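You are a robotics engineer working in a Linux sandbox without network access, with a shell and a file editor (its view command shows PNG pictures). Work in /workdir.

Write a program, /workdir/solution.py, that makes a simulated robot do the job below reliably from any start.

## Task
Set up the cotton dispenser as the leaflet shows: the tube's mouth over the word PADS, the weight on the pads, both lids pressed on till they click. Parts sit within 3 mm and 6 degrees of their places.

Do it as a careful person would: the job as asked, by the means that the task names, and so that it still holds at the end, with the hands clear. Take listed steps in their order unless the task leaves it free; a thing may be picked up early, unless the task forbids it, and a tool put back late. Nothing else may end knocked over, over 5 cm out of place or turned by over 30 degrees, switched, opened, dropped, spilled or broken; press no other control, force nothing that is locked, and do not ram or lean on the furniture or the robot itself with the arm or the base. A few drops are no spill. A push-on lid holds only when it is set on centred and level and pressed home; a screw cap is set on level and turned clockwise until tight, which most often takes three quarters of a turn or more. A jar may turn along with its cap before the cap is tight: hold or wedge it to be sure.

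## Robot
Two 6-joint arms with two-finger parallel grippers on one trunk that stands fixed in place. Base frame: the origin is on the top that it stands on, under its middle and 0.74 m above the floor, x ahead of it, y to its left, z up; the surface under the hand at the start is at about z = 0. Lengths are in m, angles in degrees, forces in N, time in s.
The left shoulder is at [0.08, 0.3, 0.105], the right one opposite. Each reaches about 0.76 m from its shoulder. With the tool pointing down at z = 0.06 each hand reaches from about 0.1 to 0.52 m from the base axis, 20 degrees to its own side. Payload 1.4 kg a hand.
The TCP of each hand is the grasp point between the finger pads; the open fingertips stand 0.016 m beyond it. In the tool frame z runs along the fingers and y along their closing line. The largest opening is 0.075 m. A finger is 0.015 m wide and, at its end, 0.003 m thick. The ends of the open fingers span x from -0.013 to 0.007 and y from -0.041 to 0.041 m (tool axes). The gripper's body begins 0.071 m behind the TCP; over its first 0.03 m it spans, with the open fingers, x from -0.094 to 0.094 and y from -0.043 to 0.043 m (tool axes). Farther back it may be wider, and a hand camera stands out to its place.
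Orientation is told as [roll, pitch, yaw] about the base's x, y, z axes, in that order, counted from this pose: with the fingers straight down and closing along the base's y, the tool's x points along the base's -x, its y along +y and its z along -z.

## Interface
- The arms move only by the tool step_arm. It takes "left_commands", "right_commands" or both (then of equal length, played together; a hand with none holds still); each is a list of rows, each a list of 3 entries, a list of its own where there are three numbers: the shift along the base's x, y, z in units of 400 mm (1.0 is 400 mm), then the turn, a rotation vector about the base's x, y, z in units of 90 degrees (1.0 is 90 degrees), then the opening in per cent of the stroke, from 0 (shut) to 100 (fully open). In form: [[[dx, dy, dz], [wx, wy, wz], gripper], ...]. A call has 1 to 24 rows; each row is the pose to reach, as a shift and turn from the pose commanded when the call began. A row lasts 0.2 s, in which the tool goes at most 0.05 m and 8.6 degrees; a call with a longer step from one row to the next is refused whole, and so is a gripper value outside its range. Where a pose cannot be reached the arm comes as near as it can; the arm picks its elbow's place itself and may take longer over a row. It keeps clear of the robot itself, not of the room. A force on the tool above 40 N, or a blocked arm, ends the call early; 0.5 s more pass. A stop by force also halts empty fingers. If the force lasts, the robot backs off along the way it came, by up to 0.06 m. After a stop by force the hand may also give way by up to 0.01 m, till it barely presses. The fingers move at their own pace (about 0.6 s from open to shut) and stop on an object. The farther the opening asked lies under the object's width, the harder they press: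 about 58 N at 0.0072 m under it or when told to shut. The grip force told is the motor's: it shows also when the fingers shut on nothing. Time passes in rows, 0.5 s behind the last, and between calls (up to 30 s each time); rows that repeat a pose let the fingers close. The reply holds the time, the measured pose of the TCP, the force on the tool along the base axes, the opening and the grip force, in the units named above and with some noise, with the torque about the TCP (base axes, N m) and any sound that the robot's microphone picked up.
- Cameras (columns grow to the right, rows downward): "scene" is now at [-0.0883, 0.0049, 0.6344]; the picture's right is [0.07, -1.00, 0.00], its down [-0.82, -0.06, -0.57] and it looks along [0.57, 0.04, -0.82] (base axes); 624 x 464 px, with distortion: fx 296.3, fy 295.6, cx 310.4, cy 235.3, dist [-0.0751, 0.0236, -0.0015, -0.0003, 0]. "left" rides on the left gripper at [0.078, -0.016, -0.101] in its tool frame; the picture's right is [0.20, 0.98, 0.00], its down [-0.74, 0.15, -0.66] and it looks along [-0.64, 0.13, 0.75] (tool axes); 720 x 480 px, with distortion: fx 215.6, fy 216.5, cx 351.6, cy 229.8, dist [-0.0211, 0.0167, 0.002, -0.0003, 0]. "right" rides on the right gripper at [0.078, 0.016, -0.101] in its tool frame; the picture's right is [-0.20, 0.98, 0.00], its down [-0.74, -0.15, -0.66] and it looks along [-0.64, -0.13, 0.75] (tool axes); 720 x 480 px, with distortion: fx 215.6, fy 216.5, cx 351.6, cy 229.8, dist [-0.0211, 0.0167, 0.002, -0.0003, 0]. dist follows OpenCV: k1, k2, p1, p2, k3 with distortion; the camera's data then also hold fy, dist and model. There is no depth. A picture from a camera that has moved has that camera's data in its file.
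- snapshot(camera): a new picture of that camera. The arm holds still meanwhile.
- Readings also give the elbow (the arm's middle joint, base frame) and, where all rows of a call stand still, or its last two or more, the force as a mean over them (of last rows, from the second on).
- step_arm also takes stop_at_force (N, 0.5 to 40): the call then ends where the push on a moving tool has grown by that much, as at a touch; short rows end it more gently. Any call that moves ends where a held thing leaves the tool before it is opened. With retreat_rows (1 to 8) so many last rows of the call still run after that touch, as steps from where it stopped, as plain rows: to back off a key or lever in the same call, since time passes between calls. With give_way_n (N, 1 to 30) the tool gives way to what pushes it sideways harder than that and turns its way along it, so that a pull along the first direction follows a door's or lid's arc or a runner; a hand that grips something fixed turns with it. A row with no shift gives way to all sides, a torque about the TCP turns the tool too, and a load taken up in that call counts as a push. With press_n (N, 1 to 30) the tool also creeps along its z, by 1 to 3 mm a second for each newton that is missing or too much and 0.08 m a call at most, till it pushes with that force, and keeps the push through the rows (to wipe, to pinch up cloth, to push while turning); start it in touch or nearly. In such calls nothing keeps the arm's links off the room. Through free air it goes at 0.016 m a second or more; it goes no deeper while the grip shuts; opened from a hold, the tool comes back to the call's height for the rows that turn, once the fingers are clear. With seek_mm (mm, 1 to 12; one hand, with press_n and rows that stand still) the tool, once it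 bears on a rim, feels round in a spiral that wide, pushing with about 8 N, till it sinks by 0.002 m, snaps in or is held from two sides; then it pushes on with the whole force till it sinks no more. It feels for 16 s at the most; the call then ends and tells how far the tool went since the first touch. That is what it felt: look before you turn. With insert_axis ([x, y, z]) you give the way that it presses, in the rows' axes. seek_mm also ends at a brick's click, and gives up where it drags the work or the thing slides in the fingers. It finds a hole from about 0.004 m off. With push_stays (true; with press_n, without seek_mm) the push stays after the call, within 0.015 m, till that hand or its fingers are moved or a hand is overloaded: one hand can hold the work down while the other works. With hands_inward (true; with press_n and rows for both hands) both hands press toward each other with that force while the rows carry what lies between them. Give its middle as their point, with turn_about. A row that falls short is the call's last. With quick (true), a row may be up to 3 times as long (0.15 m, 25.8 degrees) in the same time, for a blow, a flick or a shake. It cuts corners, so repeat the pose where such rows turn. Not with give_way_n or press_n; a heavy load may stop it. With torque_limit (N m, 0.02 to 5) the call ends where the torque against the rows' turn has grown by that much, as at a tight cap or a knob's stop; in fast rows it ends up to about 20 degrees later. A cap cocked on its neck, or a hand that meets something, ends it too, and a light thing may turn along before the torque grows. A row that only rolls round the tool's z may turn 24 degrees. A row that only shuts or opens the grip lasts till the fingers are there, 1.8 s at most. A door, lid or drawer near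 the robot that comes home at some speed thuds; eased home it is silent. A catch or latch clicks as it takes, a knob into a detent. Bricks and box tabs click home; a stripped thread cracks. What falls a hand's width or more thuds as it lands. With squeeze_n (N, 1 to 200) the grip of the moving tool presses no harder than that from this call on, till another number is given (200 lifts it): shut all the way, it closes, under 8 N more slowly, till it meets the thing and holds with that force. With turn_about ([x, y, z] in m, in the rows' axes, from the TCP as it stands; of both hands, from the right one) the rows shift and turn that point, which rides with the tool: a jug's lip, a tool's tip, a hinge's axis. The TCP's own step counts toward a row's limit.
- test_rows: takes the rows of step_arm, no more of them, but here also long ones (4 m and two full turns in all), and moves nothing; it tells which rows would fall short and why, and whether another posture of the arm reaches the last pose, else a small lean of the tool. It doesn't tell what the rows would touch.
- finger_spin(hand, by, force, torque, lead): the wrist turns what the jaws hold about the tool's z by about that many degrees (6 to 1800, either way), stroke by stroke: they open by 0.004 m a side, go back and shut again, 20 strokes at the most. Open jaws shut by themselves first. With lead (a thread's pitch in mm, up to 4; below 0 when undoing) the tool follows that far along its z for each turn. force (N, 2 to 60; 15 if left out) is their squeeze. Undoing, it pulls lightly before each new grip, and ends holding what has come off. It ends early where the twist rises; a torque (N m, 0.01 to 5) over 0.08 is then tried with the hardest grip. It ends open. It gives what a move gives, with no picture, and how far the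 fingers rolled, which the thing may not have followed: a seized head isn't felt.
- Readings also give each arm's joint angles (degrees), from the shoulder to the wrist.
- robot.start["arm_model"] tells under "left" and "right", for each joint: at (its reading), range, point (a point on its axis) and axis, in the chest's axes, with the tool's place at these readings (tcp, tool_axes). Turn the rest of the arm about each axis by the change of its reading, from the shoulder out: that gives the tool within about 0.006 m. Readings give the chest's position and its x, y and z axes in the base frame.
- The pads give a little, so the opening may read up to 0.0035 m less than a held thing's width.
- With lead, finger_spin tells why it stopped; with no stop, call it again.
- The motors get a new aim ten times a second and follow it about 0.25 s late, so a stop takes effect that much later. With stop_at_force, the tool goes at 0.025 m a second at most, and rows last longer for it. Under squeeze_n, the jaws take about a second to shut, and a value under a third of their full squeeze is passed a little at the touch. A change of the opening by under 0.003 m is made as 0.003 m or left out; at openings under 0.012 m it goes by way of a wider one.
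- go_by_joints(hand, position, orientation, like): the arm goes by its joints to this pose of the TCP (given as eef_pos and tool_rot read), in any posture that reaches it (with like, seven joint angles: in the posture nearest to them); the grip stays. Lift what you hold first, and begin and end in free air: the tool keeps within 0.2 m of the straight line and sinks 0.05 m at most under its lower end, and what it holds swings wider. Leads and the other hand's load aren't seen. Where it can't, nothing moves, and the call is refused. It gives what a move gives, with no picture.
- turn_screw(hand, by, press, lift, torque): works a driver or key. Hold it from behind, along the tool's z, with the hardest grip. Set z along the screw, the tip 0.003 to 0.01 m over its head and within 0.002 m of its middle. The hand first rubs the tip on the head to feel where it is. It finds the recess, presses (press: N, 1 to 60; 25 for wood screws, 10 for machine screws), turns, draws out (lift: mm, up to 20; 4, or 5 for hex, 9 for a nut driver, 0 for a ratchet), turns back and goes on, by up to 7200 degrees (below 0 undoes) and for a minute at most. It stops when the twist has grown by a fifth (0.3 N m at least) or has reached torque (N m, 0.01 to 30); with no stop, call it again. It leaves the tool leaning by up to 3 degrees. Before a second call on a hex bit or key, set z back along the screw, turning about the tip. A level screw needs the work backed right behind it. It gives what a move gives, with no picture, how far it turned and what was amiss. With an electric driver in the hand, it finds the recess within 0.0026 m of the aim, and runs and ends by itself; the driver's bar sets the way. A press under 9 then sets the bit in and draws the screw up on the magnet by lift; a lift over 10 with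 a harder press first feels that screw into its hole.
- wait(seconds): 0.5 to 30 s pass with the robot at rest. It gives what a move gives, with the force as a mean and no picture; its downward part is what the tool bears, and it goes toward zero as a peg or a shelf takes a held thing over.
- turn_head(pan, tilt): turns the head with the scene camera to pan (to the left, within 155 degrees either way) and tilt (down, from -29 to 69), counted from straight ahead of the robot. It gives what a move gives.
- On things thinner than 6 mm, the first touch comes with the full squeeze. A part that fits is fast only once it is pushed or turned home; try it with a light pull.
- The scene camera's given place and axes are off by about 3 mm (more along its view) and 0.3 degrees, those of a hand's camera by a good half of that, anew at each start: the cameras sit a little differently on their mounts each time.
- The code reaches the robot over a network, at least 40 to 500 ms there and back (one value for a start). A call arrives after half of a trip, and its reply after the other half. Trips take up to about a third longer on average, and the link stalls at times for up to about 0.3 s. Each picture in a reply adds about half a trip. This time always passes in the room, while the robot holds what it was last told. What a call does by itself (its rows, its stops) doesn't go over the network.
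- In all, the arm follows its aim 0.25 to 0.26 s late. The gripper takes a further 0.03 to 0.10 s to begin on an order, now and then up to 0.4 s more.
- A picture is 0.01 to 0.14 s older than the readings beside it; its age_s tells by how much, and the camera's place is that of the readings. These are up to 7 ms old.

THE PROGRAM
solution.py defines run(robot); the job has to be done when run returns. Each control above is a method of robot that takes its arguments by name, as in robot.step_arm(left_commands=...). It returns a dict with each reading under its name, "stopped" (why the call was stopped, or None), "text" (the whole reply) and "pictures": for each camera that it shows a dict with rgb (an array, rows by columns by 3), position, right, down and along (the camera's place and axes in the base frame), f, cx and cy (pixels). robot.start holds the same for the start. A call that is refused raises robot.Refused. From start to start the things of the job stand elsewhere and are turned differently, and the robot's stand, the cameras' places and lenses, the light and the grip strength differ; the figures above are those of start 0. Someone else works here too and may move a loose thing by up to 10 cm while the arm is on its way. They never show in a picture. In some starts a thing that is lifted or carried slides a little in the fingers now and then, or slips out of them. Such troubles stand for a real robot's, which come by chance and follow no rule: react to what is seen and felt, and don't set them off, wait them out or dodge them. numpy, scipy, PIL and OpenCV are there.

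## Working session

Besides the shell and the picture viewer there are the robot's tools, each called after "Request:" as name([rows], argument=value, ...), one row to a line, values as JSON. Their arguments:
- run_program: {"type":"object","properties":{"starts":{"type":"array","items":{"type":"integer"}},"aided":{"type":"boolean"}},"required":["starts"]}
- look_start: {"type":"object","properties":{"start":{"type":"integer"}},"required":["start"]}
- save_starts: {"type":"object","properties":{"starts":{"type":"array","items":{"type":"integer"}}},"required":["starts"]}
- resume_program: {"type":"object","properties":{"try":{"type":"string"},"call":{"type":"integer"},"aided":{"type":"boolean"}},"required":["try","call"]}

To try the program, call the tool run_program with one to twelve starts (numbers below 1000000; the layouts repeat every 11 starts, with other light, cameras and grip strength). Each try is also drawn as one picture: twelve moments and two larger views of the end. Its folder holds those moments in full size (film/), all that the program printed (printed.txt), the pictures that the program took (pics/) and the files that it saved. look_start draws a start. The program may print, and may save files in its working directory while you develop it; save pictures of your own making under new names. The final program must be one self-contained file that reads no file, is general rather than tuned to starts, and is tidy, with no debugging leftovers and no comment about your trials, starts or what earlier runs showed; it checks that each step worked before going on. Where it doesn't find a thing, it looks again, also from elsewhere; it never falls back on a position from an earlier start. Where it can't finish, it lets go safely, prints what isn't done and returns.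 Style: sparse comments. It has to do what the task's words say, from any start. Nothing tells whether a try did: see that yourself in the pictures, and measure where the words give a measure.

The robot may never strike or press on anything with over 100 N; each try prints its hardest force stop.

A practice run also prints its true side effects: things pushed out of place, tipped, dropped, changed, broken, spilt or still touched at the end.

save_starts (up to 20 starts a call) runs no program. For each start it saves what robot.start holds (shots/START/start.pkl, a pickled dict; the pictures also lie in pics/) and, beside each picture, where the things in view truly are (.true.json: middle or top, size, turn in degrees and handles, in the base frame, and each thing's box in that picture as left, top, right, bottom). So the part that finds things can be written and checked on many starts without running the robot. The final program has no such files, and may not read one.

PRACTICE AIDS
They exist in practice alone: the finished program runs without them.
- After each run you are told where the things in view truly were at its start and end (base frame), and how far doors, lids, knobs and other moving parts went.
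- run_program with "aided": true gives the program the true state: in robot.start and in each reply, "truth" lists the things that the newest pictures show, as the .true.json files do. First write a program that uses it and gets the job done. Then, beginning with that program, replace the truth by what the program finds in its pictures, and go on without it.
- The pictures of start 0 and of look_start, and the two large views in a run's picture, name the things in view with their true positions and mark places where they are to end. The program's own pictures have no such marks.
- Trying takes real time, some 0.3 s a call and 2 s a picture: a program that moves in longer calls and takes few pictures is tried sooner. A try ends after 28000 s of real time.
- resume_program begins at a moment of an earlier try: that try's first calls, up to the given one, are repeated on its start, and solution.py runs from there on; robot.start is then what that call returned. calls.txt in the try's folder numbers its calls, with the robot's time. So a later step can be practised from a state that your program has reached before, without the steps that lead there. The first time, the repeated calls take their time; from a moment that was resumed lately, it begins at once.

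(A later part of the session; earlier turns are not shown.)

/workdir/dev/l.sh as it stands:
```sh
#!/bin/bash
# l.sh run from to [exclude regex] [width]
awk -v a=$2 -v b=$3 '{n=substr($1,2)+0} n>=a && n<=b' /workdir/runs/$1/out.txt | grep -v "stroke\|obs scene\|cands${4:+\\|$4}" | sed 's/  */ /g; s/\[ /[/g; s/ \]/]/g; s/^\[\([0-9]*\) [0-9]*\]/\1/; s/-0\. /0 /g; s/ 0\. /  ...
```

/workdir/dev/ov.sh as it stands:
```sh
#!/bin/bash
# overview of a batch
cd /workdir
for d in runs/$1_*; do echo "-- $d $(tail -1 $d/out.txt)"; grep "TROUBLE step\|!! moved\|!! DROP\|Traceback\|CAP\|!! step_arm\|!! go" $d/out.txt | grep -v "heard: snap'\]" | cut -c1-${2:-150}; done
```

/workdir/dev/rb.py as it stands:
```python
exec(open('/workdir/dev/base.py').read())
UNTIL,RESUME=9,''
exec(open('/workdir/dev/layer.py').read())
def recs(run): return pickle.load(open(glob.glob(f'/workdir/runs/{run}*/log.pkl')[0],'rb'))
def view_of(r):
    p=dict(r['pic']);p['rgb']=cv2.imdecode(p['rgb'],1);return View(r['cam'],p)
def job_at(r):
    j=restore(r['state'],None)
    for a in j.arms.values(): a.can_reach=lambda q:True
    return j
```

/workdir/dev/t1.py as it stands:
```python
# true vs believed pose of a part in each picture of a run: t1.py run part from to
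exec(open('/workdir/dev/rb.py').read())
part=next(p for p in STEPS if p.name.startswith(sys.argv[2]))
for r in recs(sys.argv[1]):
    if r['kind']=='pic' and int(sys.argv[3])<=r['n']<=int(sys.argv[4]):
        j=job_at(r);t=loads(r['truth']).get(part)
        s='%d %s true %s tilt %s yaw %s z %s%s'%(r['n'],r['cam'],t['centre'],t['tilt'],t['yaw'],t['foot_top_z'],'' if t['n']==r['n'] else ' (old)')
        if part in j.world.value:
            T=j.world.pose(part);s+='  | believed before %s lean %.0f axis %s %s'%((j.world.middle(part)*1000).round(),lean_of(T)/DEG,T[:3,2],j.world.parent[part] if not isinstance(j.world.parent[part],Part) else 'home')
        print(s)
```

```bash
cd /workdir; cat src/h_sight.py src/i_plan.py
```

```text
# ---------------------------------------------------------------- looking

RESTING = sigmas(10, 0.25, 0.1, 12)
LYING = sigmas(10, 1, 1.5, 12)
PROPPED = sigmas(10, 4, 7, 12)
BACK_OF_TABLE = np.array([[0.42, -0.75], [0.7, 0.45]])
MODEL_ERROR = np.diag(sigmas(0.12, 0.2, 0.1, 0.15) ** 2)


def stances(part):
    if part in LEAFLETS:
        return [upright(0, 0, 0, a * DEG) @ LEAFLET_STANCE for a in range(-108, -71, 3)]
    step = {BLOCK: 6, TUBE: 30, TONER: 30}.get(part, 11.25) * DEG
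    return [upright(0, 0, 0, a) for a in np.arange(0, max(part.period - 0.01, 0.01), step)]


def fallen_stances(part, propped):
    """How a dropped part may come to rest: fallen over, and also propped on something if asked."""
    low = part.height < 0.04
    poses = [raised(T, BLOCK.height) for T in stances(part)[::2]] * propped
    for lean in np.r_[part.leans / DEG, ((15,) if low else (70, 110) if part is TONER else (70,)) * propped].round():
        period = {90: 180, 180: 90}.get(lean, 360) if part in TWO_ENDED else 360
        poses += [upright(0, 0, 0, a * DEG) @ part.leaning(lean * DEG) for a in range(0, period, 24 if low else 12)]
    return poses


def freedom(part, T):
    """How far a part that seems to rest at T may be off that pose."""
    if part in LEAFLETS:
        return sigmas(10, 5, 2, 3)
    if T[2, 3] < MM:
        return RESTING
    return LYING if np.abs(lean_of(T) - part.leans).min() < 3 * DEG else PROPPED


def outdoes(fit, rival):
    return fit.quality > rival.quality + 0.04 + 0.008 * max(fit.strain - rival.strain, 0)


def is_lying_jar(part, T):
    return part is JAR and abs(T[2, 2]) < 0.7


def end_for_end(part):
    return frame(UP * part.height, spin(0, np.pi))


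class Sight:
    """Takes pictures and feeds what they show to the filter."""

    def __init__(self, robot, world, arms):
        self.robot, self.world, self.arms = robot, world, arms

    def take(self, camera):
        return self.prepare(View(camera, self.robot.snapshot(camera=camera)['pictures'][camera]))

    def prepare(self, view):
        world = self.world
        if view.name == 'scene':
            world.told['scene'] = view.told
        else:
            self.arms[view.name].sync(view.told @ inv(world.told[view.name]))
        back = inv(world.pose(view.name))
        around = unit(np.array([d for d in product((-1, 0, 1), repeat=3) if any(d)]))
        for hand, arm in self.arms.items():
            q, stand = arm.q + world.offset(hand), back @ world.stand(hand)
            view.cover(apply(stand, np.vstack([ROOTS[hand] - UP * dz + around * 0.042 for dz in (0, 0.075)])))
            centres, radii = balls(hand, q[None], arm.width)
            if hand == view.name:
                centres, radii = centres[:, UPPER_ARM], radii[UPPER_ARM]
                view.cover(apply(stand @ upright(*ROOTS[hand], q[0]) @ frame(LINKS[0], spin(1, q[1])), BRACKET))
                for hull in gripper_hulls(arm.width):
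                    view.cover(apply(back @ world.pose(arm.tool), hull))
            for centre, radius in zip(centres[0], radii):
                view.cover(apply(stand, centre + around * max(0.95 * radius, 0.014)))
        return view

    def find_fingers(self, view):
        """Calibrates a hand camera against the fingers in its picture."""
        arm = self.arms[view.name]
        M, H = self.world.relative(view.name, arm.tool)
        fit = view.fit(finger_shape(arm.width), M, H @ self.world.cov @ H.T + MODEL_ERROR, masked=False)
        if fit and fit.quality > 0.6:
            self.world.update(H, fit.info, fit.pull, MODEL_ERROR)

    def find_line(self, view, axis, span, mix, half):
        """Where a line on the table that stands out in the colour mix crosses an axis, or None."""
        far, along = np.arange(*span, 0.003), np.arange(-0.05, 0.55, 0.005)
        P = np.zeros((len(far), len(along), 3))
        P[..., axis], P[..., 1 - axis] = far[:, None], along
        P = apply(inv(self.world.pose(view.name)), P)
        uv = view.project(P)
        tone = np.where(view.shows(P, uv), np.log(view.sample(uv) + 1) @ mix, np.nan)
        ridge = tone[half:-half] - np.maximum(tone[:-2 * half], tone[2 * half:])
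        ridge = np.nan_to_num(ridge.clip(-0.1, 0.15)).mean(1)
        return far[half + ridge.argmax()] if ridge.max() > 0.015 else None

    def screens(self, view, part):
        back = inv(self.world.pose(view.name))
        return [(other.screen, back @ self.world.pose(other)) for other in self.world.parts()
                if other is not part and (other.shape.solids or other is not part.home)]

    def share(self, view, part, M):
        """How much of the part's outline nothing hides."""
        shape = part.shape_at(self.world.pose(view.name) @ M)
        return len(view.outline(shape, M, self.screens(view, part))) / max(len(view.outline(shape, M, framed=False)), 1)

    def reveals(self, view, part, spots, reach=np.inf):
        """How much of the part the picture would show at each of the spots on the table."""
        corners = np.r_[np.eye(3), -np.eye(3)[:2]] * [0.02, 0.02, part.height / 2]
        P = apply(inv(self.world.pose(view.name)), (spots[:, None] + corners).reshape(-1, 3))
        seen = view.shows(P, view.project(P)) & (np.linalg.norm(P, axis=1) < reach)
        for other, pose in self.screens(view, part):
            seen &= ~other.hides(inv(pose)[:3, 3], apply(inv(pose), P))
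        return seen.reshape(len(spots), -1).mean(1)

    def observe(self, view, part, slack=None, sure=False):
        """Whether the part shows where it is believed to be; None if the picture can't tell.

        slack is the covariance of a disturbance that it may or may not have met.
        A part that has been made sure of before needs less proof.
        """
        world, screens, shape = self.world, self.screens(view, part), part.shape_at(self.world.pose(part))
        M, H = world.relative(view.name, part)
        share, fixed = self.share(view, part, M), part is BLOCK or isinstance(world.parent[part], Part)
        if share < (0.12 if fixed else 0.6 if view.name == 'scene' else 0.3):
            return None
        proof = 0.8 * shape.proof if view.name == 'scene' else min(shape.proof, 0.34) if sure else shape.proof
        prior = H @ world.cov @ H.T + 4 * MODEL_ERROR
        fit = view.fit(shape, M, prior, screens)
        if slack is not None and not (fixed and fit and fit.quality > 0.4):
            loose = view.fit(shape, M, prior + slack, screens)
            if loose and loose.quality > proof and (not fit or fit.strain > 14 or outdoes(loose, fit)):
                world.loosen(part, slack)
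                fit = loose
        if not fit or fit.quality < 0.7 * proof or fit.strain > 40:
            return False if len(view.outline(shape, M, screens)) > 24 else None
        if fit.quality < proof:
            return None
        world.update(H, fit.info, fit.pull, MODEL_ERROR * max(1.0, (np.linalg.norm(M[:3, 3]) / 0.2) ** 2))
        return True

    def shortlist(self, part, poses):
        """The first few poses that differ, cut through nothing, and touch something if they need a prop."""
        others = [(other.body, inv(self.world.pose(other))) for other in self.world.parts() if other is not part]
        kept = []
        for T in poses:
            alike = sum(np.linalg.norm((T - K)[:3, 3]) + abs(T - K)[2, 2] / 10 < 0.02 for K in kept)
            if alike < 2 and len(kept) < (13 if freedom(part, T) is RESTING else 11):
                gap = min((depth_into(body, apply(back @ T, part.hull)).min() for body, back in others), default=1)
                if part not in STEPS or -0.009 < gap < (0.012 if freedom(part, T) is PROPPED else 9):
                    kept.append(T)
        return kept

    def candidates(self, view, part, poses, area):
        """Scores and poses of the part's fits to what neither other parts nor long lines explain, best first."""
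        world, camera, covered = self.world, self.world.pose(view.name), view.covered.copy()
        view.covered |= view.stale
        perch = max(T[2, 3] * (lean_of(T) < DEG) for T in poses)
        for other in world.parts():
            props = perch > 0.02 if other is BLOCK else perch > 0.05 and world.parent[other] is not None
            if other is not part and not props:
                view.cover(apply(inv(camera) @ world.pose(other), other.hull), 1)
        found, steps = [], camera[:2, :3] * max(part.height, 2 * part.radius)
        for rank, T in enumerate(self.shortlist(part, view.scan(part, camera, poses, area))):
            shape, M = part.shape_at(T, True), inv(camera) @ T
            A = adjoint(frame(UP * part.height / 2, T[:3, :3].T))
            prior = A * sigmas(4, 4, max(0.7, freedom(part, T)[3] / DEG), 12 if part in STEPS else 3) ** 2 @ A.T
            fit = view.fit(shape, M, prior) if rank < 5 else view.refine(shape, M, prior, M)
            if fit and fit.count > 20:
                seen, whole = (view.outline(shape, fit.pose, framed=f)[:, 11].sum() + 1 for f in (True, False))
                beside = [min(view.support(shape, frame(s * step) @ fit.pose) for s in (-1, 1)) for step in steps]
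                line = max(0, *beside) * (part in STEPS and lean_of(T) > 10 * DEG)
                score = (view.support(shape, fit.pose) + 2 * (fit.quality * seen - line)) / 3 / max(seen, 0.7 * whole)
                found.append((score - 0.003 * fit.strain - max(shape.proof - 0.05, 0.3), T))
        view.covered = covered
        return sorted(found, key=lambda f: -f[0])

    def likeness(self, view, part, T):
        M = inv(self.world.pose(view.name)) @ T
        if is_lying_jar(part, T):
            top = max(upright(0, 0, 0, YAWS[::12]), key=lambda turn: (T @ turn)[2, 1])
            return max(view.support(JAR_FLANK, M @ raised(top, z * MM)) for z in np.linspace(-6, 6, 17))
        return view.support(part.shape, M, 0.4 * (part is not JAR))

    def face(self, view, part, upset=False):
        """Tries the part in all poses with the same outline; True if it fits better in another one."""
        T = self.world.pose(part)
        turns = upright(0, 0, 0, np.arange(-12, 348, 6) * DEG if part in (TUBE, TONER) else np.zeros(5))
        if part in (TUBE, JAR) and (upset or lean_of(T) > 45 * DEG):
            turns = np.r_[turns, turns @ end_for_end(part)]
        support = [self.likeness(view, part, T @ turn) for turn in turns]
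        if max(support) > max(support[:5]) + 2:
            self.enter(view, part, T @ turns[np.argmax(support)])
            return True
        return False

    def suppose(self, part, T):
        self.world.put(part, T, np.zeros(6))
        self.world.loosen(part, self.world.jolt(part, freedom(part, T), part.height / 2))

    def enter(self, view, part, T):
        self.suppose(part, T)
        return self.observe(view, part)

    def search(self, view, part, poses, area, shunned=()):
        """Looks for the part on the table, and enters it if it is found."""
        before = self.world.save()
        for score, T in self.candidates(view, part, poses, area):
            if score > 0 and all(np.hypot(*(T[:2, 3] - spot)) > 0.012 for spot in shunned):
                if self.enter(view, part, T):
                    self.face(view, part)
                    return True
                self.world.restore(before)
        return False


# ---------------------------------------------------------------- planning

PARKED = np.array([0, -38, -8, -50, 0, 0]) * DEG
ATTITUDES = pointing(YAWS, TILTS[:, None])
CLUTTER = ((0.03, 0.035), (0.17, 0.125))  # what stands beyond the tape: how far from it, how high
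REGRASP = 3.0
Transfer = namedtuple('Transfer', 'cost arm grip grasp turn spot')


def gape(width):
    return min(width + 24 * MM, STROKE)


def hover(part):
    """How far above its grasp the hand is clear of the part."""
    return part.height - part.grip.tip + 0.025


def sunk(part):
    """Height of the part's foot in its home when the fingers let go; wide grips can't follow it in."""
    return max(part.seat[2, 3], part.entry - part.grip.tip + (-15 if part is WEIGHT else 3) * MM)


def righted(T):
    """The pose in which a part comes to rest that is let go on the table at T."""
    return upright(*T[:2, 3], 0, yaw_of(T)) if lean_of(T) < 60 * DEG else T


def depth_into(body, P):
    """Signed distance of points from a part's solids."""
    best = np.inf
    for hx, hy, z0, z1 in body:
        x, y, z = np.abs(P[..., 0]), np.abs(P[..., 1]), np.abs(P[..., 2] - (z0 + z1) / 2) - (z1 - z0) / 2
        d = np.array([x - hx, y - hy, z] if hy else [np.hypot(x, y) - hx, z])
        best = np.minimum(best, np.linalg.norm(d.clip(0), axis=0) + np.minimum(d.max(0), 0))
    return best


class Planner:
    """Chooses postures and ways that keep clear of everything known."""

    def __init__(self, world, arms):
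        self.world, self.arms, self.wall, self.tape = world, arms, 0.7, -0.55
        self.whim, self.dice = 0.0, np.random.default_rng(0)  # so that a failed grasp isn't tried for ever

    def table(self, past_tape=0.005):
        return np.array([[0.06, self.tape - past_tape], [0.62, self.wall]])

    def clearance(self, hand, q, width, ignore=(), load=None):
        """Least distance for each posture; load holds the points of a carried part in the tool frame."""
        world = self.world
        P, radii = balls(hand, q + world.offset(hand), width)
        P = apply(world.stand(hand), P)
        if load is not None:
            P, radii = np.concatenate([apply(world.reach(hand, q), load), P], 1), np.r_[np.zeros(len(load)), radii]
        gaps = [P[..., 2] + 0.01, self.wall - P[..., 1], np.hypot(P[..., 0], P[..., 1]) - 0.045]
        for part in world.parts():
            if part not in ignore and world.parent[part] != (hand, 'tool'):
                gaps.append(depth_into(part.body, apply(inv(world.pose(part)), P)))
        other = next(side for side in SIDES if side != hand)
        centres, sizes = balls(other, PARKED[None], STROKE)
        gaps += [np.linalg.norm(P - c, axis=-1) - r - 0.04 for c, r in zip(centres[0, :-2:3], sizes[:-2:3])]
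        gaps.append(depth_into([(0.062, 0, -0.2, 0.07), (0.045, 0.12, -0.2, -0.03)], P - ROOTS[other]))
        gaps += [np.hypot((P[..., 1] - self.tape + far).clip(0), (P[..., 2] - high).clip(0)) + 0.01 for far, high in CLUTTER]
        return (np.min(gaps, 0) - radii).min(1)

    def cost(self, hand, poses, width, ignore=(), lifts=(0,)):
        """How awkward each tool pose is, with the ways straight up from it; inf if it won't do."""
        q = self.world.aim(hand, raised(poses.reshape(-1, 4, 4), np.array(lifts)[:, None]))
        slack = leeway(q).min(0)
        able = (slack > 2.5 * DEG) & (q[..., 2].min(0) > -60 * DEG)
        cost = np.full(len(slack), np.inf)
        if able.any():
            gap = np.min([self.clearance(hand, level[able], width, ignore) for level in q], 0)
            room = np.min([elbow_room(hand, level[able], width) for level in q], 0)
            cost[able] = (((q[0, able, 4:] / [50 * DEG, 70 * DEG]) ** 2).sum(1)
                          + (q[0, able, 1].clip(0) / (55 * DEG)) ** 4
                          + ((q[:, able, 2].min(0) + 40 * DEG).clip(None, 0) / (10 * DEG)) ** 2
                          + ((10 * DEG - slack[able]).clip(0) / (3.5 * DEG)) ** 2
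                          + np.where(room > 2 * MM, ((0.016 - room).clip(0) / 0.004) ** 2, np.inf)
                          + np.where(gap > 2 * MM, ((0.022 - gap).clip(0) / 0.005) ** 2, np.inf))
        return cost.reshape(poses.shape[:-2])

    def blindness(self, hand, poses, point, ignore):
        """A cost for each tool pose from which the shoulder or other parts stand in the camera's view."""
        world = self.world
        eyes = (poses @ world.told[hand])[..., :3, 3]
        share = np.linspace(0.3, 0.7, 5).reshape(-1, *[1] * (eyes.ndim - 1))
        P = eyes + share[..., None] * (point - eyes)
        free = [depth_into(part.body, apply(inv(world.pose(part)), P)) for part in world.parts() if part not in ignore]
        free.append(depth_into([(0.055, 0, -0.2, 0.03)], P - ROOTS[hand]))
        return ((0.06 - (np.min(free, 0) / share).min(0)).clip(0) / 0.02) ** 2

    def ease(self, part, grip, T, width, rise=0.0, ignore=()):
        """Cost of each grasp of the part at T, by hand, tilt and yaw."""
        poses, clear = T @ grip.grasps, hover(part)
        level = np.abs(poses[..., 2, 1]) < (0.1 if lean_of(T) > 30 * DEG else 0.4)
        costs = np.full((2, *level.shape), np.inf)
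        for cost, hand in zip(costs, SIDES):
            cost[level] = self.cost(hand, poses[level], width, [part, *ignore], (0, clear / 2, max(clear, rise)))
        return costs

    def taking(self, part, grip, start):
        G, middle = grip.grasps, apply(start, UP * part.height / 2)
        costs = self.ease(part, grip, start, gape(grip.width)) + grip.costs
        for cost, hand in zip(costs, SIDES):
            cost += self.blindness(hand, start @ G, middle, [part, BLOCK])
            cost += self.whim * (self.dice.random(grip.costs.shape) + self.dice.random())
            if part is TONER:  # its turn shows only in the label
                cost += (((G @ self.world.told[hand])[..., 1, 3] - 0.02).clip(0) / 0.025) ** 2
        return costs

    def homing(self, part):
        entry, depth = self.world.pose(part.home) @ upright(*part.seat[:2, 3], part.entry), part.entry - sunk(part)
        costs = self.ease(part, part.grip, raised(entry, -depth), part.grip.width + 8 * MM, depth + 0.015,
                          [part.home] * (part.home is not BLOCK))
        ignore = [part, part.home, BLOCK, PADS, WEIGHT, BUDS]
        return costs + [self.blindness(hand, entry @ part.grip.grasps, entry[:3, 3], ignore) for hand in SIDES]

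    def transfer(self, part, grip, take, give, spot=None):
        """The grasp that costs least at both ends, where the part's symmetry leaves its turn free."""
        step = 1 if grip.lean and part.period > np.pi else max(1, round(part.period / YAWS[1]))
        total = sum(cost.reshape(2, len(grip.costs), -1, step).min(2) for cost in (take, give))
        total = total[..., :1] if part.period == 90 * DEG else total
        h, t, k = np.unravel_index(total.argmin(), total.shape)
        i, j = (k + step * cost[h, t, k::step].argmin() for cost in (take, give))
        return Transfer(total[h, t, k], self.arms[list(SIDES)[h]], grip, grip.grasps[t, i], YAWS[j] - YAWS[i], spot)

    def open_table(self, part, near, far, border, room):
        """A grid of points on the table that leave room to the arms' feet and to all other parts."""
        across = np.arange(self.tape + border, self.wall - border - 0.04, 0.04)
        P = np.array(list(product(np.arange(near, far, 0.04), across, [0.01])))
        gaps = [depth_into(other.body, apply(inv(self.world.pose(other)), P))
                for other in self.world.parts() if other is not part]
        return P[np.min(gaps + [np.hypot(*(P - root)[:, :2].T) - 0.06 for root in ROOTS.values()], 0) > room]

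    def free_spots(self, part, grip, turns):
        """Poses on the table in which the grip can leave the part."""
        P = self.open_table(part, 0.2, 0.46, 0.06, 0.04 + max(part.radius, part.height / 2 if grip.lean else 0))
        return np.array([upright(x, y, 0, yaw) @ part.leaning(grip.lean) for x, y, _ in P for yaw in turns])

    def next_move(self, part):
        """The transfer home, or one to a spot on the table from which that is handier; else None."""
        start, home = self.world.pose(part), self.homing(part)

        def leaving(grip, spot):
            return self.ease(part, grip, spot, gape(grip.width))

        def onward(T):
            give = home
            if lean_of(T) > 45 * DEG:
                give = np.full(home.shape, 3 * REGRASP) + leaving(part.grip, upright(*T[:2, 3])).min(2, keepdims=True)
            return self.transfer(part, part.grip, self.taking(part, part.grip, T), give)

        best = onward(start)
        least = best.cost - REGRASP if lean_of(start) < 45 * DEG else np.inf
        for grip in part.grips_at(start):
            take = self.taking(part, grip, start)
            turns = YAWS[::12] if grip.lean or part.period > np.pi else YAWS[:12:6] if part.period else [0]
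            for spot in self.free_spots(part, grip, turns):
                total = 3 * np.linalg.norm((spot - start)[:2, 3])
                if total + take.min() + 0.3 < least:
                    first = self.transfer(part, grip, take, leaving(grip, spot), spot)
                    total += first.cost
                    if total + 0.3 < least and (total := total + onward(righted(spot)).cost) < least:
                        best, least = first, total
        return best if np.isfinite(least) else None

    def rest_for(self, arm, part):
        """A spot on the table where the arm can put down the part as it holds it."""
        rolls = YAWS[::12 if part.period == 90 * DEG else 4] if arm.hold.lean else np.zeros(1)
        spots = (self.free_spots(part, arm.hold, YAWS[::3])[:, None] @ upright(0, 0, 0, rolls)).reshape(-1, 4, 4)
        far = np.linalg.norm(spots[:, :2, 3] - self.world.pose(part)[:2, 3], axis=1)
        hold = self.world.value[part]
        return self.best([arm.hand], spots @ inv(hold), gape(arm.width), [part], (0, 0.03), lambda hand: 5 * far)[1] @ hold

    def best(self, hands, poses, width, ignore=(), lifts=(0,), bias=lambda hand: 0):
        """The handiest arm and pose among the tool poses."""
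        costs = np.array([(self.cost(hand, poses, width, ignore, lifts) + bias(hand)).ravel() for hand in hands])
        h, i = np.unravel_index(costs.argmin(), costs.shape)
        if np.isinf(costs[h, i]):
            raise Trouble('no arm reaches the place')
        return self.arms[list(hands)[h]], poses.reshape(-1, 4, 4)[i]

    def viewpoint(self, hands, point, ignore=()):
        """An arm and a new pose from which its camera sees a point on the table."""
        far = (np.array([[0.175], [0.11]]) / np.cos(TILTS))[..., None]
        poses = frame(point - ATTITUDES[..., 2] * far[..., None], ATTITUDES)
        cost = ((TILTS[:, None] - 10 * DEG) / (25 * DEG)) ** 2 + ((far - 0.175) / 0.05) ** 2
        cost = cost + self.whim * np.cos(YAWS - self.dice.choice(YAWS))

        def bias(hand):
            same = np.linalg.norm((poses @ self.world.told[hand] - self.world.pose(hand))[..., :3, 3], axis=-1) < 0.05
            return cost + 2 * same + self.blindness(hand, poses, point, [BLOCK, *ignore])

        return self.best(hands, poses, STROKE, bias=bias)

    def line(self, arm, T):
        """Postures along the straight way to a tool pose."""
        start = self.world.pose(arm.tool)
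        way = untwist(inv(start) @ T)
        path = self.world.aim(arm.hand, np.array([start @ twist(way * t) for t in np.linspace(0.125, 1, 8)]))
        if leeway(path).min() < min(0.0, leeway(arm.q) - DEG):
            raise Trouble(f'the {arm.hand} arm has no straight way to its goal')
        return path

    def via(self, hand, q, height, band=(0, 1)):
        """A posture like q with the tool at the given height, drawn into a band round the shoulder."""
        T = forward(hand, q)
        out = (T[:3, 3] - ROOTS[hand]) * [1, 1, 0]
        point = ROOTS[hand] * [1, 1, 0] + unit(out) * np.clip(np.linalg.norm(out), *band) + UP * height
        leans = spin(2, q[0]) @ spin(1, -np.arange(0, 60, 2) * DEG) @ spin(2, -q[0])
        postures = inverse(hand, frame(point, leans @ T[:3, :3]))
        able = leeway(postures) > 4 * DEG
        return postures[able.argmax()] if able.any() else q

    def route(self, arm, goal):
        """Postures along a way to the goal posture."""
        world, hand = self.world, arm.hand
        if leeway(goal) < 0:
            raise Trouble(f'the goal is beyond the reach of the {hand} arm')
        load = arm.load() and apply(world.value[arm.load()], arm.load().hull)
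        heights = forward(hand, np.array([arm.q, goal]))[:, 2, 3]
        ways = [[arm.q, goal]]
        for rise, band in product((0.02, 0.05, 0.08, 0.12, 0.16, 0.21), ((0, 1), (0.22, 0.4), (0.25, 0.3))):
            stops = [self.via(hand, q, max(z, heights.min() + rise), band) for q, z in zip(ways[0], heights)]
            ways.append([arm.q, *stops, goal])
        rated = []
        for stops in ways:
            path = np.vstack([np.linspace(a, b, int(np.abs(b - a).max() / (2.5 * DEG)) + 2)[1:]
                              for a, b in zip(stops, stops[1:])])
            T = world.reach(hand, path)
            low = apply(T, TIP[None] if load is None else load)[..., 2].min(1)
            gap = np.minimum(self.clearance(hand, path, arm.width, load=load), elbow_room(hand, path, arm.width) + 0.002)
            length = np.linalg.norm(np.diff(T[:, :3, 3], axis=0), axis=1).sum()
            if gap.min() > min(0.006, gap[0] - 0.002, gap[-1] - 0.002):
                risk = 300 * ((0.035 - gap).clip(0) ** 2).sum() + 50 * ((0.05 - low).clip(0) ** 2).sum()
                rated.append((length + risk, path))
        for _, path in sorted(rated, key=lambda way: way[0])[:8]:
            if arm.can_reach(path[::-(len(path) // 8 + 1)][::-1]):
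                return path
        raise Trouble(f'the {hand} arm finds no free way')
```

```bash
cd /workdir; python dev/t1.py 036_start106 tube 90 330 | cut -c1-220 | awk 'NR%3==1' | head -70; ls runs/036_start106 | head -30
```

```text
90 left true [0.423, 0.445, 0.059] tilt 0 yaw -75.0 z [0.0, 0.118]  | believed before [422. 447.  59.] lean 0 axis [ 0. -0.  1.] None
108 scene true [0.304, 0.616, 0.027] tilt 90 yaw -85.0 z [-0.009, 0.062]
118 scene true [0.304, 0.616, 0.027] tilt 90 yaw -85.0 z [-0.009, 0.062]
130 right true [0.304, 0.616, 0.027] tilt 90 yaw -85.0 z [-0.009, 0.062]  | believed before [273. 263.  47.] lean 69 axis [-0.2  -0.91  0.36] None
143 right true [0.304, 0.616, 0.027] tilt 90 yaw -85.0 z [-0.009, 0.062]  | believed before [ 290. -116.   51.] lean 109 axis [ 0.7  -0.64 -0.33] None
156 right true [0.304, 0.616, 0.027] tilt 90 yaw -85.0 z [-0.009, 0.062]  | believed before [ 255. -168.   28.] lean 90 axis [ 1. -0.  0.] None
168 left true [0.304, 0.616, 0.027] tilt 90 yaw -85.0 z [-0.009, 0.062]  | believed before [305. 619.  27.] lean 90 axis [-1.   -0.09  0.  ] None
181 right true [0.304, 0.616, 0.027] tilt 90 yaw -85.0 z [-0.009, 0.062]
190 left true [0.304, 0.616, 0.027] tilt 90 yaw -85.0 z [-0.009, 0.062]
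201 right true [0.304, 0.616, 0.027] tilt 90 yaw -85.0 z [-0.009, 0.062]
214 right true [0.304, 0.616, 0.027] tilt 90 yaw -85.0 z [-0.009, 0.062]  | believed before [459. -97.  46.] lean 115 axis [ 0.82 -0.39 -0.42] None
226 left true [0.304, 0.616, 0.027] tilt 90 yaw -85.0 z [-0.009, 0.062]  | believed before [250. 214.  46.] lean 111 axis [-0.17  0.92 -0.35] None
240 right true [0.304, 0.616, 0.027] tilt 90 yaw -85.0 z [-0.009, 0.062]  | believed before [ 74. 360.  26.] lean 90 axis [ 0.  1. -0.] None
259 left true [0.304, 0.616, 0.027] tilt 90 yaw -85.0 z [-0.009, 0.062]  | believed before [ 146. -111.   51.] lean 111 axis [-0.93 -0.11 -0.36] None
274 left true [0.304, 0.616, 0.027] tilt 90 yaw -85.0 z [-0.009, 0.062]  | believed before [ 268. -167.   29.] lean 87 axis [-1.    0.05  0.05] None
293 scene true [0.304, 0.616, 0.027] tilt 90 yaw -85.0 z [-0.009, 0.062]  | believed before [ 274. -180.   30.] lean 86 axis [-1.    0.    0.06] None
306 right true [0.304, 0.616, 0.027] tilt 90 yaw -85.0 z [-0.009, 0.062]
315 right true [0.304, 0.616, 0.027] tilt 90 yaw -85.0 z [-0.009, 0.062]  | believed before [339. -53.  27.] lean 91 axis [ 0.97 -0.23 -0.02] None
330 scene true [0.304, 0.616, 0.027] tilt 90 yaw -85.0 z [-0.009, 0.062]
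calls.txt
ck_100.pkl
ck_106.pkl
ck_111.pkl
ck_116.pkl
ck_168.pkl
ck_173.pkl
ck_287.pkl
ck_292.pkl
ck_324.pkl
ck_329.pkl
ck_430.pkl
ck_435.pkl
ck_462.pkl
ck_467.pkl
ck_487.pkl
ck_493.pkl
ck_532.pkl
ck_537.pkl
ck_564.pkl
ck_86.pkl
film
film.png
log.pkl
out.txt
pics
printed.txt
solution.py
```

View /workdir/runs/036_start106/film.png

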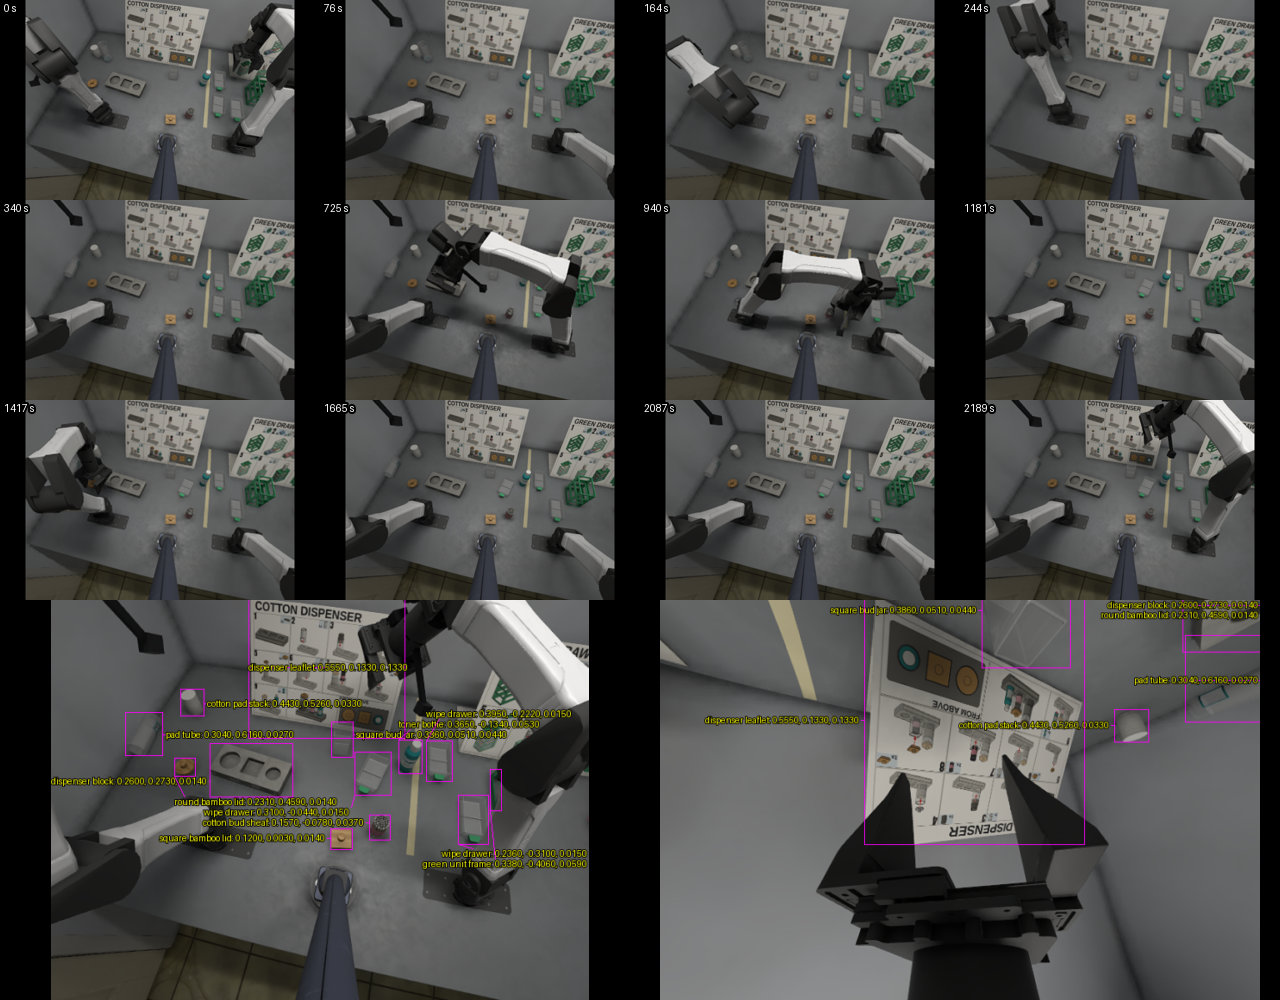

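```bash
cd /workdir; dev/l.sh 036_start106 255 302 "" 200 | head -120
```

```text
256 follow right to [1. -39. -7. -51. 0 1.] miss [0.71 -0.58 0.87 -0.77 -0.18 0.51] mm [-0.8 1.9 -0.3] F [0.3 -0.4 -6.6]
258 follow left to [-73. -15. 20. -39. -5. -4.] miss [0.2 0.18 -0.2 -0.12 -0.23 0.05] mm [0.7 -1.2 0.5] F [-1.4 0.3 0.5]
259 obs left block None d [0. 0 0. 0 0. 0.] err [0 1.7 0.2] 0.1
259 obs left toner True q0.59 s1 n114 q0.62 s1 n114 d [0.5 -0.7 0.5 -0.1 -0.1 -0.3] err [0.7 -0.1 -0.4] 2.5
259 obs left bud sheaf True q0.63 s2 n50 q0.63 s0 n50 d [0.5 -0.5 0.3 0 0.1 0.] err [-1.2 0.8 -0.3] -0.0
259 obs left round lid None d [0. 0 0. 0 0. 0.] err [-0.5 1.8 -0.2] 0.0
259 obs left square lid True q0.81 s1 n75 q0.81 s0 n76 d [-0.2 -0.2 0.3 0 0.1 0.1] err [-1.3 0.8 0.3] -0.1
259 obs left pad stack None d [0. 0 0. 0 0. 0.] err [0.2 1.8 0.] -0.0
259 obs left tube False q0.14 s0 n71 q0.14 s0 n70 d [0. 0 0. 0 0. 0.] err [-158.5 -727.4 24.1] -93.9
259 search left tube False 5.1s err [-158.5 -727.4 24.1] -93.9
259 obs left jar True q0.57 s2 n95 q0.57 s1 n95 d [-0.1 0.3 -0.5 0 0.1 0.] err [-0.2 1. -0.2] 0.2
259 grip (0.075,) width 74.9 0.0
261 follow left to [-45. 30. -34. -20. -3. -3.] miss [1.02 0.42 -0.58 0.13 -0.54 0.06] mm [5.7 3.2 -0.2] F [-2.6 4.4 -3.3]
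262 obs left block None d [0. 0 0. 0 0. 0.] err [0 1.8 0.2] 0.1
262 obs left toner True q0.64 s10 n102 q0.73 s3 n104 d [-3.8 -3. -0.3 0 0.1 -4.7] err [-2.7 -2.8 -0.3] -2.2
262 obs left bud sheaf None d [0. 0 0. 0 0. 0.] err [-1.2 0.9 -0.3] 0.0
262 obs left round lid None d [0. 0 0. 0 0. 0.] err [-0.5 1.9 -0.2] -0.0
262 obs left square lid None d [0. 0 0. 0 0. 0.] err [-1.3 0.8 0.3] -0.1
262 obs left pad stack None d [0. 0 0. 0 0. 0.] err [0.2 1.9 0.] 0.0
262 obs left jar True q0.71 s6 n86 q0.72 s2 n86 d [-1.7 -1.2 0.4 0.1 -0.1 -0.1] err [-0.3 1. -0.1] 0.1
262 obs left tube True q0.51 s3 n66 d [-15.1 5.6 0.5 0 -0.1 -6.4] err [-38.6 -784. 0.4] 174.6
262 obs left tube True q0.50 s7 n68 d [1.8 -1.1 -1.5 0 3.2 -2.5] err [-36.6 -782.6 1.8] 154.2
262 search left tube True 11.1s err [-36.6 -782.6 1.8] 154.2
262 grip (0.075,) width 74.9 0.0
264 follow left to [0. -38. -9. -50. 0 0.] miss [0.06 0.4 -0.6 0.5 0.35 0.18] mm [0.6 1.1 0.3] F [-0.3 2.4 3.6]
267 follow right to [43. -7. 24. -20. 2. 72.] miss [-0.01 -0.12 -0.07 -0.03 0.17 -0.04] mm [0 0.6 0.7] F [-0.7 0.8 0.]
268 obs right block None d [0. 0 0. 0 0. 0.] err [0.1 1.9 0.2] 0.1
268 obs right toner True q0.54 s4 n103 q0.56 s1 n102 d [1.5 -0.2 0.2 -0.3 -0.1 1.4] err [0.1 -1.3 -0.4] -0.7
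268 obs right bud sheaf True q0.45 s1 n25 q0.48 s0 n25 d [-0.1 -0.6 -0.2 0 -0.1 0.1] err [-1.1 1. -0.3] 0.0
268 obs right round lid None d [0. 0 0. 0 0. 0.] err [-0.5 2. -0.2] 0.0
268 obs right square lid True q0.58 s1 n58 q0.62 s0 n56 d [-0.3 -0.2 0.3 0 0. 0.1] err [-1.2 0.9 0.3] -0.1
268 obs right pad stack None d [0. 0 0. 0 0. 0.] err [0.2 2.1 0.] -0.0
268 obs right tube False q0.26 s3 n78 q0.31 s2 n74 d [0. 0 0. 0 0. 0.] err [-36. -782.8 1.7] 154.3
268 search right tube False 3.9s err [-36. -782.8 1.7] 154.3
268 obs right jar False q0.08 s1 n51 q0.16 s0 n54 d [0. 0 0. 0 0. 0.] err [-0.1 1.1 -0.2] 0.2
268 search right jar False 8.2s err [-0.1 1.1 -0.2] 0.2
268 grip (0.075,) width 74.9 0.0
271 follow right to [1. -38. -8. -50. -1. 0.] miss [0.68 -0.37 0.41 0.06 -0.86 0.35] mm [-1.2 -0.1 -1.6] F [0.1 -1.3 1.7]
273 follow left to [-57. 32. -38. -12. -16. -35.] miss [0.1 -0.42 1.12 -0.59 -0.03 0.08] mm [0 1.2 -1.9] F [-1.6 0.5 -1.6]
274 obs left block None d [0. 0 0. 0 0. 0.] err [0.1 1.9 0.2] 0.1
274 obs left toner True q0.70 s2 n109 q0.71 s0 n110 d [0.4 1.1 -0.1 0.1 0.1 -0.3] err [0.2 -1.2 -0.4] -1.1
274 obs left bud sheaf True q0.69 s3 n50 q0.71 s1 n50 d [0.4 -1.2 -0.1 0 0 0.2] err [-1.1 1. -0.3] -0.0
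274 obs left round lid None d [0. 0 0. 0 0. 0.] err [-0.5 2. -0.2] -0.0
274 obs left square lid None d [0. 0 0. 0 0. 0.] err [-1.2 0.9 0.3] -0.1
274 obs left pad stack None d [0. 0 0. 0 0. 0.] err [0.2 2.1 0.] 0.0
274 obs left tube True q0.47 s7 n79 q0.47 s1 n80 d [-0.4 -0.6 0.8 -0.1 0.3 -0.] err [-37.2 -783.1 2.2] 154.2
274 obs left jar None d [0. 0 0. 0 0. 0.] err [-0.6 1.1 -0.2] 0.1
274 == pick tube real 2098s
274 grip (0.075,) width 74.9 0.1
276 follow left to [-1. -38. -8. -50. 1. -0.] miss [-0.52 -0.08 0.4 -0.02 0.91 -0.1] mm [0.8 0.7 -2.2] F [0. 0 1.3]
278 follow right to [32. -17. 39. -48. -11. -38.] miss [0.4 -0.37 0.06 0.54 0.58 -0.72] mm [-3.8 2.4 0.6] F [-1.3 2. 1.7]
279 obs right block None d [0. 0 0. 0 0. 0.] err [-0.3 2. 0.2] 0.1
279 obs right tube None q0.29 s13 n66 q0.28 s1 n68 d [0. 0 0. 0 0. 0.] err [-37.2 -783.1 2.2] 154.2
280 follow right to [31. -15. 47. -60. -12. -37.] miss [-0.85 -0.64 -0.22 -0.65 -0.37 0.32] mm [6.4 -2.4 5.] F [-1. -2.6 2.7]
281 obs right block None d [0. 0 0. 0 0. 0.] err [-0.3 2. 0.2] 0.1
281 obs right tube True q0.09 s0 n74 q0.34 s15 n82 d [8. -11.1 2.1 0 0.2 2.6] err [-30. -796.1 2.6] 156.9
281 grip (0.075,) width 74.9 0.0
284 trim [3.53 -8.3 -8.43 0.68 -0.04 3.56] -> [0.65 -0.44 -8.39 1.03 -0.66 0.92]
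285 bow 2.10 push 0 moved [-0.02 2.37 -0.28 -1.17 -0.43 0.05] F [3.3 2.9 -1.1]
285 lower rest [5.21 1.88 1.32 -0.89 -0.48 -1.08]
287 grip (0, 30) width 1.8 30.8
287 TROUBLE pick the fingers did not close on the tube
287 TROUBLE step the fingers did not close on the tube
287 == recover None real 2124s
290 follow right to [28. -15. 37. -49. -10. -33.] miss [-0.21 0.82 0.46 -0.14 -0.01 0.05] mm [-1.1 -1.8 -6.1] F [1.9 2.3 -0.8]
292 follow right to [0 -38. -8. -49. 0 0.] miss [-0.48 -0.36 -0.4 0.56 0.38 0.02] mm [-4.2 -0.8 1.5] F [0. 3. 0.8]
292 == step tube real 2133s
293 grip (0.075,) width 74.9 0.0
295 follow left to [-52. 33. -39. -12. -23. -45.] miss [-0.01 0.46 -0.38 0.21 0.05 0.06] mm [0.5 -0.5 -1.7] F [-3.7 3.6 -3.7]
296 obs left block None d [0. 0 0. 0 0. 0.] err [-0.2 2. 0.2] 0.1
296 obs left toner True q0.68 s1 n108 q0.68 s0 n108 d [0.5 1.3 -0.1 0.2 0 0.] err [-0.6 -1. -0.5] -1.2
296 obs left bud sheaf True q0.68 s1 n52 q0.70 s0 n52 d [0.1 -0.9 0 0 0 0.2] err [-1.5 1. -0.3] -0.0
296 obs left round lid None d [0. 0 0. 0 0. 0.] err [-0.6 2.1 -0.2] 0.0
296 obs left square lid None d [0. 0 0. 0 0. 0.] err [-1.6 0.9 0.3] -0.1
296 obs left pad stack None d [0. 0 0. 0 0. 0.] err [0.1 2. 0.] -0.0
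296 obs left tube False q0.09 s14 n79 q0.39 s8 n80 d [0. 0 0. 0 0. 0.] err [-30.3 -793.3 2.3] 156.7
296 obs left tube False q0.15 s1 n77 d [0. 0 0. 0 0. 0.] err [-111.1 -711.8 18.6] -155.0
296 search left tube False 3.2s err [-30.3 -793.3 2.3] 156.7
296 obs left jar None d [0. 0 0. 0 0. 0.] err [-0.7 1.1 -0.2] 0.1
296 grip (0.075,) width 74.9 0.0
298 follow left to [-59. 33. -41. -14. -13. -26.] miss [0.08 -0.3 -0.56 -0.48 -0.93 -0.29] mm [0. -3.6 5.7] F [-2.1 2.4 -1.9]
299 obs left block None d [0. 0 0. 0 0. 0.] err [-0.2 2. 0.2] 0.1
299 obs left toner True q0.72 s1 n111 q0.73 s0 n111 d [-0.2 0.5 -0.5 0 0.1 -0.1] err [-0.8 -0.8 -0.5] -1.4
299 obs left bud sheaf True q0.52 s1 n17 q0.50 s0 n17 d [-0.1 -0.5 0.1 0 0. 0.1] err [-1.5 1. -0.3] 0.0
299 obs left round lid None d [0. 0 0. 0 0. 0.] err [-0.6 2.1 -0.2] -0.0
299 obs left square lid None d [0. 0 0. 0 0. 0.] err [-1.6 0.9 0.3] -0.1
299 obs left pad stack None d [0. 0 0. 0 0. 0.] err [0.1 2. 0.] -0.0
299 obs left tube False q0.14 s1 n79 q0.41 s3 n79 d [0. 0 0. 0 0. 0.] err [-30.3 -793.3 2.3] 156.7
299 obs left tube None q0.40 s1 n62 d [0. 0 0. 0 0. 0.] err [-146.9 -727.8 0.] 169.0
299 search left tube False 3.1s err [-30.3 -793.3 2.3] 156.7
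299 obs left jar None d [0. 0 0. 0 0. 0.] err [-0.7 1.1 -0.2] 0.1
300 !! moved jar [0.377, 0.034, 0.044] [0.386, 0.051, 0.044] tilt 0 yaw -82.0 -85.0
300 !! step_arm ['heard: thud, thud']
300 grip (0.075,) width 74.9 0.0
```

```bash
cd /workdir; dev/ov.sh 036 | sed -n '/036_start98/,$p' | head -60; python dev/t1.py 036_start98 jar 0 999 | cut -c1-220 | tail -40
```

```text
-- runs/036_start98 [359 1175] END real 2040s
[168 361] !! DROPPED jar from [262.  26.  94.]
[170 365] TROUBLE step practice drop
[255 732] TROUBLE step the jar is nowhere to be seen
[276 832] TROUBLE step no arm can bring the jar to its place
[286 867] TROUBLE step no arm can bring the jar to its place
[296 902] TROUBLE step no arm can bring the jar to its place
[353 1160] TROUBLE step no arm can bring the jar to its place
-- runs/036_start99 [404 898] END real 1596s
[117 248] !! DROPPED round lid from [240. 310.  45.]
[119 251] TROUBLE step practice drop
[183 380] !! step_arm ['heard: thud']
[183 380] !! DROPPED jar from [330.  83.  73.]
[185 384] TROUBLE step practice drop
[202 467] TROUBLE step the jar is not where it was
199 left true [0.22, -0.065, 0.031] tilt 90 yaw -60.0 z [0.0, 0.063]
205 right true [0.22, -0.065, 0.031] tilt 90 yaw -60.0 z [0.0, 0.063]
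208 right true [0.22, -0.065, 0.031] tilt 90 yaw -60.0 z [0.0, 0.063]  | believed before [ 498. -225.   26.] lean 92 axis [ 1.   -0.09 -0.03] None
211 right true [0.22, -0.065, 0.031] tilt 90 yaw -60.0 z [0.0, 0.063]  | believed before [ 498. -225.   26.] lean 92 axis [ 1.   -0.09 -0.03] None
215 right true [0.22, -0.065, 0.031] tilt 90 yaw -60.0 z [0.0, 0.063]
220 left true [0.22, -0.065, 0.031] tilt 90 yaw -60.0 z [0.0, 0.063]
223 left true [0.22, -0.065, 0.031] tilt 90 yaw -60.0 z [0.0, 0.063]
226 left true [0.22, -0.065, 0.031] tilt 90 yaw -60.0 z [0.0, 0.063]
229 left true [0.22, -0.065, 0.031] tilt 90 yaw -60.0 z [0.0, 0.063]
233 left true [0.22, -0.065, 0.031] tilt 90 yaw -60.0 z [0.0, 0.063]
239 right true [0.22, -0.065, 0.031] tilt 90 yaw -60.0 z [0.0, 0.063]
243 scene true [0.22, -0.065, 0.031] tilt 90 yaw -60.0 z [0.0, 0.063]
246 right true [0.22, -0.065, 0.031] tilt 90 yaw -60.0 z [0.0, 0.063]  | believed before [215. -64.  24.] lean 90 axis [0.86 0.5  0.  ] None
251 left true [0.22, -0.065, 0.031] tilt 90 yaw -60.0 z [0.0, 0.063]  | believed before [215. -64.  24.] lean 90 axis [0.86 0.5  0.  ] None
253 scene true [0.22, -0.065, 0.031] tilt 90 yaw -60.0 z [0.0, 0.063]
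255 scene true [0.22, -0.065, 0.031] tilt 90 yaw -60.0 z [0.0, 0.063]
261 scene true [0.22, -0.065, 0.031] tilt 90 yaw -60.0 z [0.0, 0.063]
262 scene true [0.22, -0.065, 0.031] tilt 90 yaw -60.0 z [0.0, 0.063]
265 right true [0.22, -0.065, 0.031] tilt 90 yaw -60.0 z [0.0, 0.063]  | believed before [241.  53.  44.] lean 1 axis [ 0.02 -0.02  1.  ] None
270 left true [0.22, -0.065, 0.031] tilt 90 yaw -60.0 z [0.0, 0.063]  | believed before [192. -20.  24.] lean 90 axis [-0.86 -0.5   0.  ] None
273 left true [0.22, -0.065, 0.031] tilt 90 yaw -60.0 z [0.0, 0.063]
276 left true [0.22, -0.065, 0.031] tilt 90 yaw -60.0 z [0.0, 0.063]  | believed before [  72. -244.   24.] lean 91 axis [-0.   -1.   -0.02] None
282 scene true [0.22, -0.065, 0.031] tilt 90 yaw -60.0 z [0.0, 0.063]
283 scene true [0.22, -0.065, 0.031] tilt 90 yaw -60.0 z [0.0, 0.063]
286 right true [0.22, -0.065, 0.031] tilt 90 yaw -60.0 z [0.0, 0.063]  | believed before [254.  82.  24.] lean 88 axis [0.04 1.   0.03] None
292 scene true [0.22, -0.065, 0.031] tilt 90 yaw -60.0 z [0.0, 0.063]
293 scene true [0.22, -0.065, 0.031] tilt 90 yaw -60.0 z [0.0, 0.063]
296 left true [0.22, -0.065, 0.031] tilt 90 yaw -60.0 z [0.0, 0.063]  | believed before [253.  68.  24.] lean 87 axis [0.03 1.   0.04] None
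302 scene true [0.22, -0.065, 0.031] tilt 90 yaw -60.0 z [0.0, 0.063]
303 scene true [0.22, -0.065, 0.031] tilt 90 yaw -60.0 z [0.0, 0.063]
307 left true [0.22, -0.065, 0.031] tilt 90 yaw -60.0 z [0.0, 0.063]  | believed before [254.  68.  24.] lean 88 axis [0.03 1.   0.03] None
314 right true [0.22, -0.065, 0.031] tilt 90 yaw -60.0 z [0.0, 0.063]  | believed before [254.  68.  24.] lean 88 axis [0.03 1.   0.03] None
320 left true [0.22, -0.065, 0.031] tilt 90 yaw -60.0 z [0.0, 0.063]
326 right true [0.22, -0.065, 0.031] tilt 90 yaw -60.0 z [0.0, 0.063]  | believed before [ 390. -168.   41.] lean 107 axis [ 0.86 -0.42 -0.29] None
329 right true [0.22, -0.065, 0.031] tilt 90 yaw -60.0 z [0.0, 0.063]  | believed before [ 453. -152.   37.] lean 108 axis [ 0.94 -0.11 -0.31] None
334 left true [0.22, -0.065, 0.031] tilt 90 yaw -60.0 z [0.0, 0.063]
339 right true [0.22, -0.065, 0.031] tilt 90 yaw -60.0 z [0.0, 0.063]  | believed before [ 456. -239.   36.] lean 72 axis [-0.56  0.77  0.3 ] None
342 right true [0.22, -0.065, 0.031] tilt 90 yaw -60.0 z [0.0, 0.063]  | believed before [ 406. -237.   44.] lean 1 axis [-0.01 -0.01  1.  ] None
346 right true [0.22, -0.065, 0.031] tilt 90 yaw -60.0 z [0.0, 0.063]
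353 left true [0.22, -0.065, 0.031] tilt 90 yaw -60.0 z [0.0, 0.063]  | believed before [296. 108.  24.] lean 90 axis [-0.05 -1.   -0.  ] None
```

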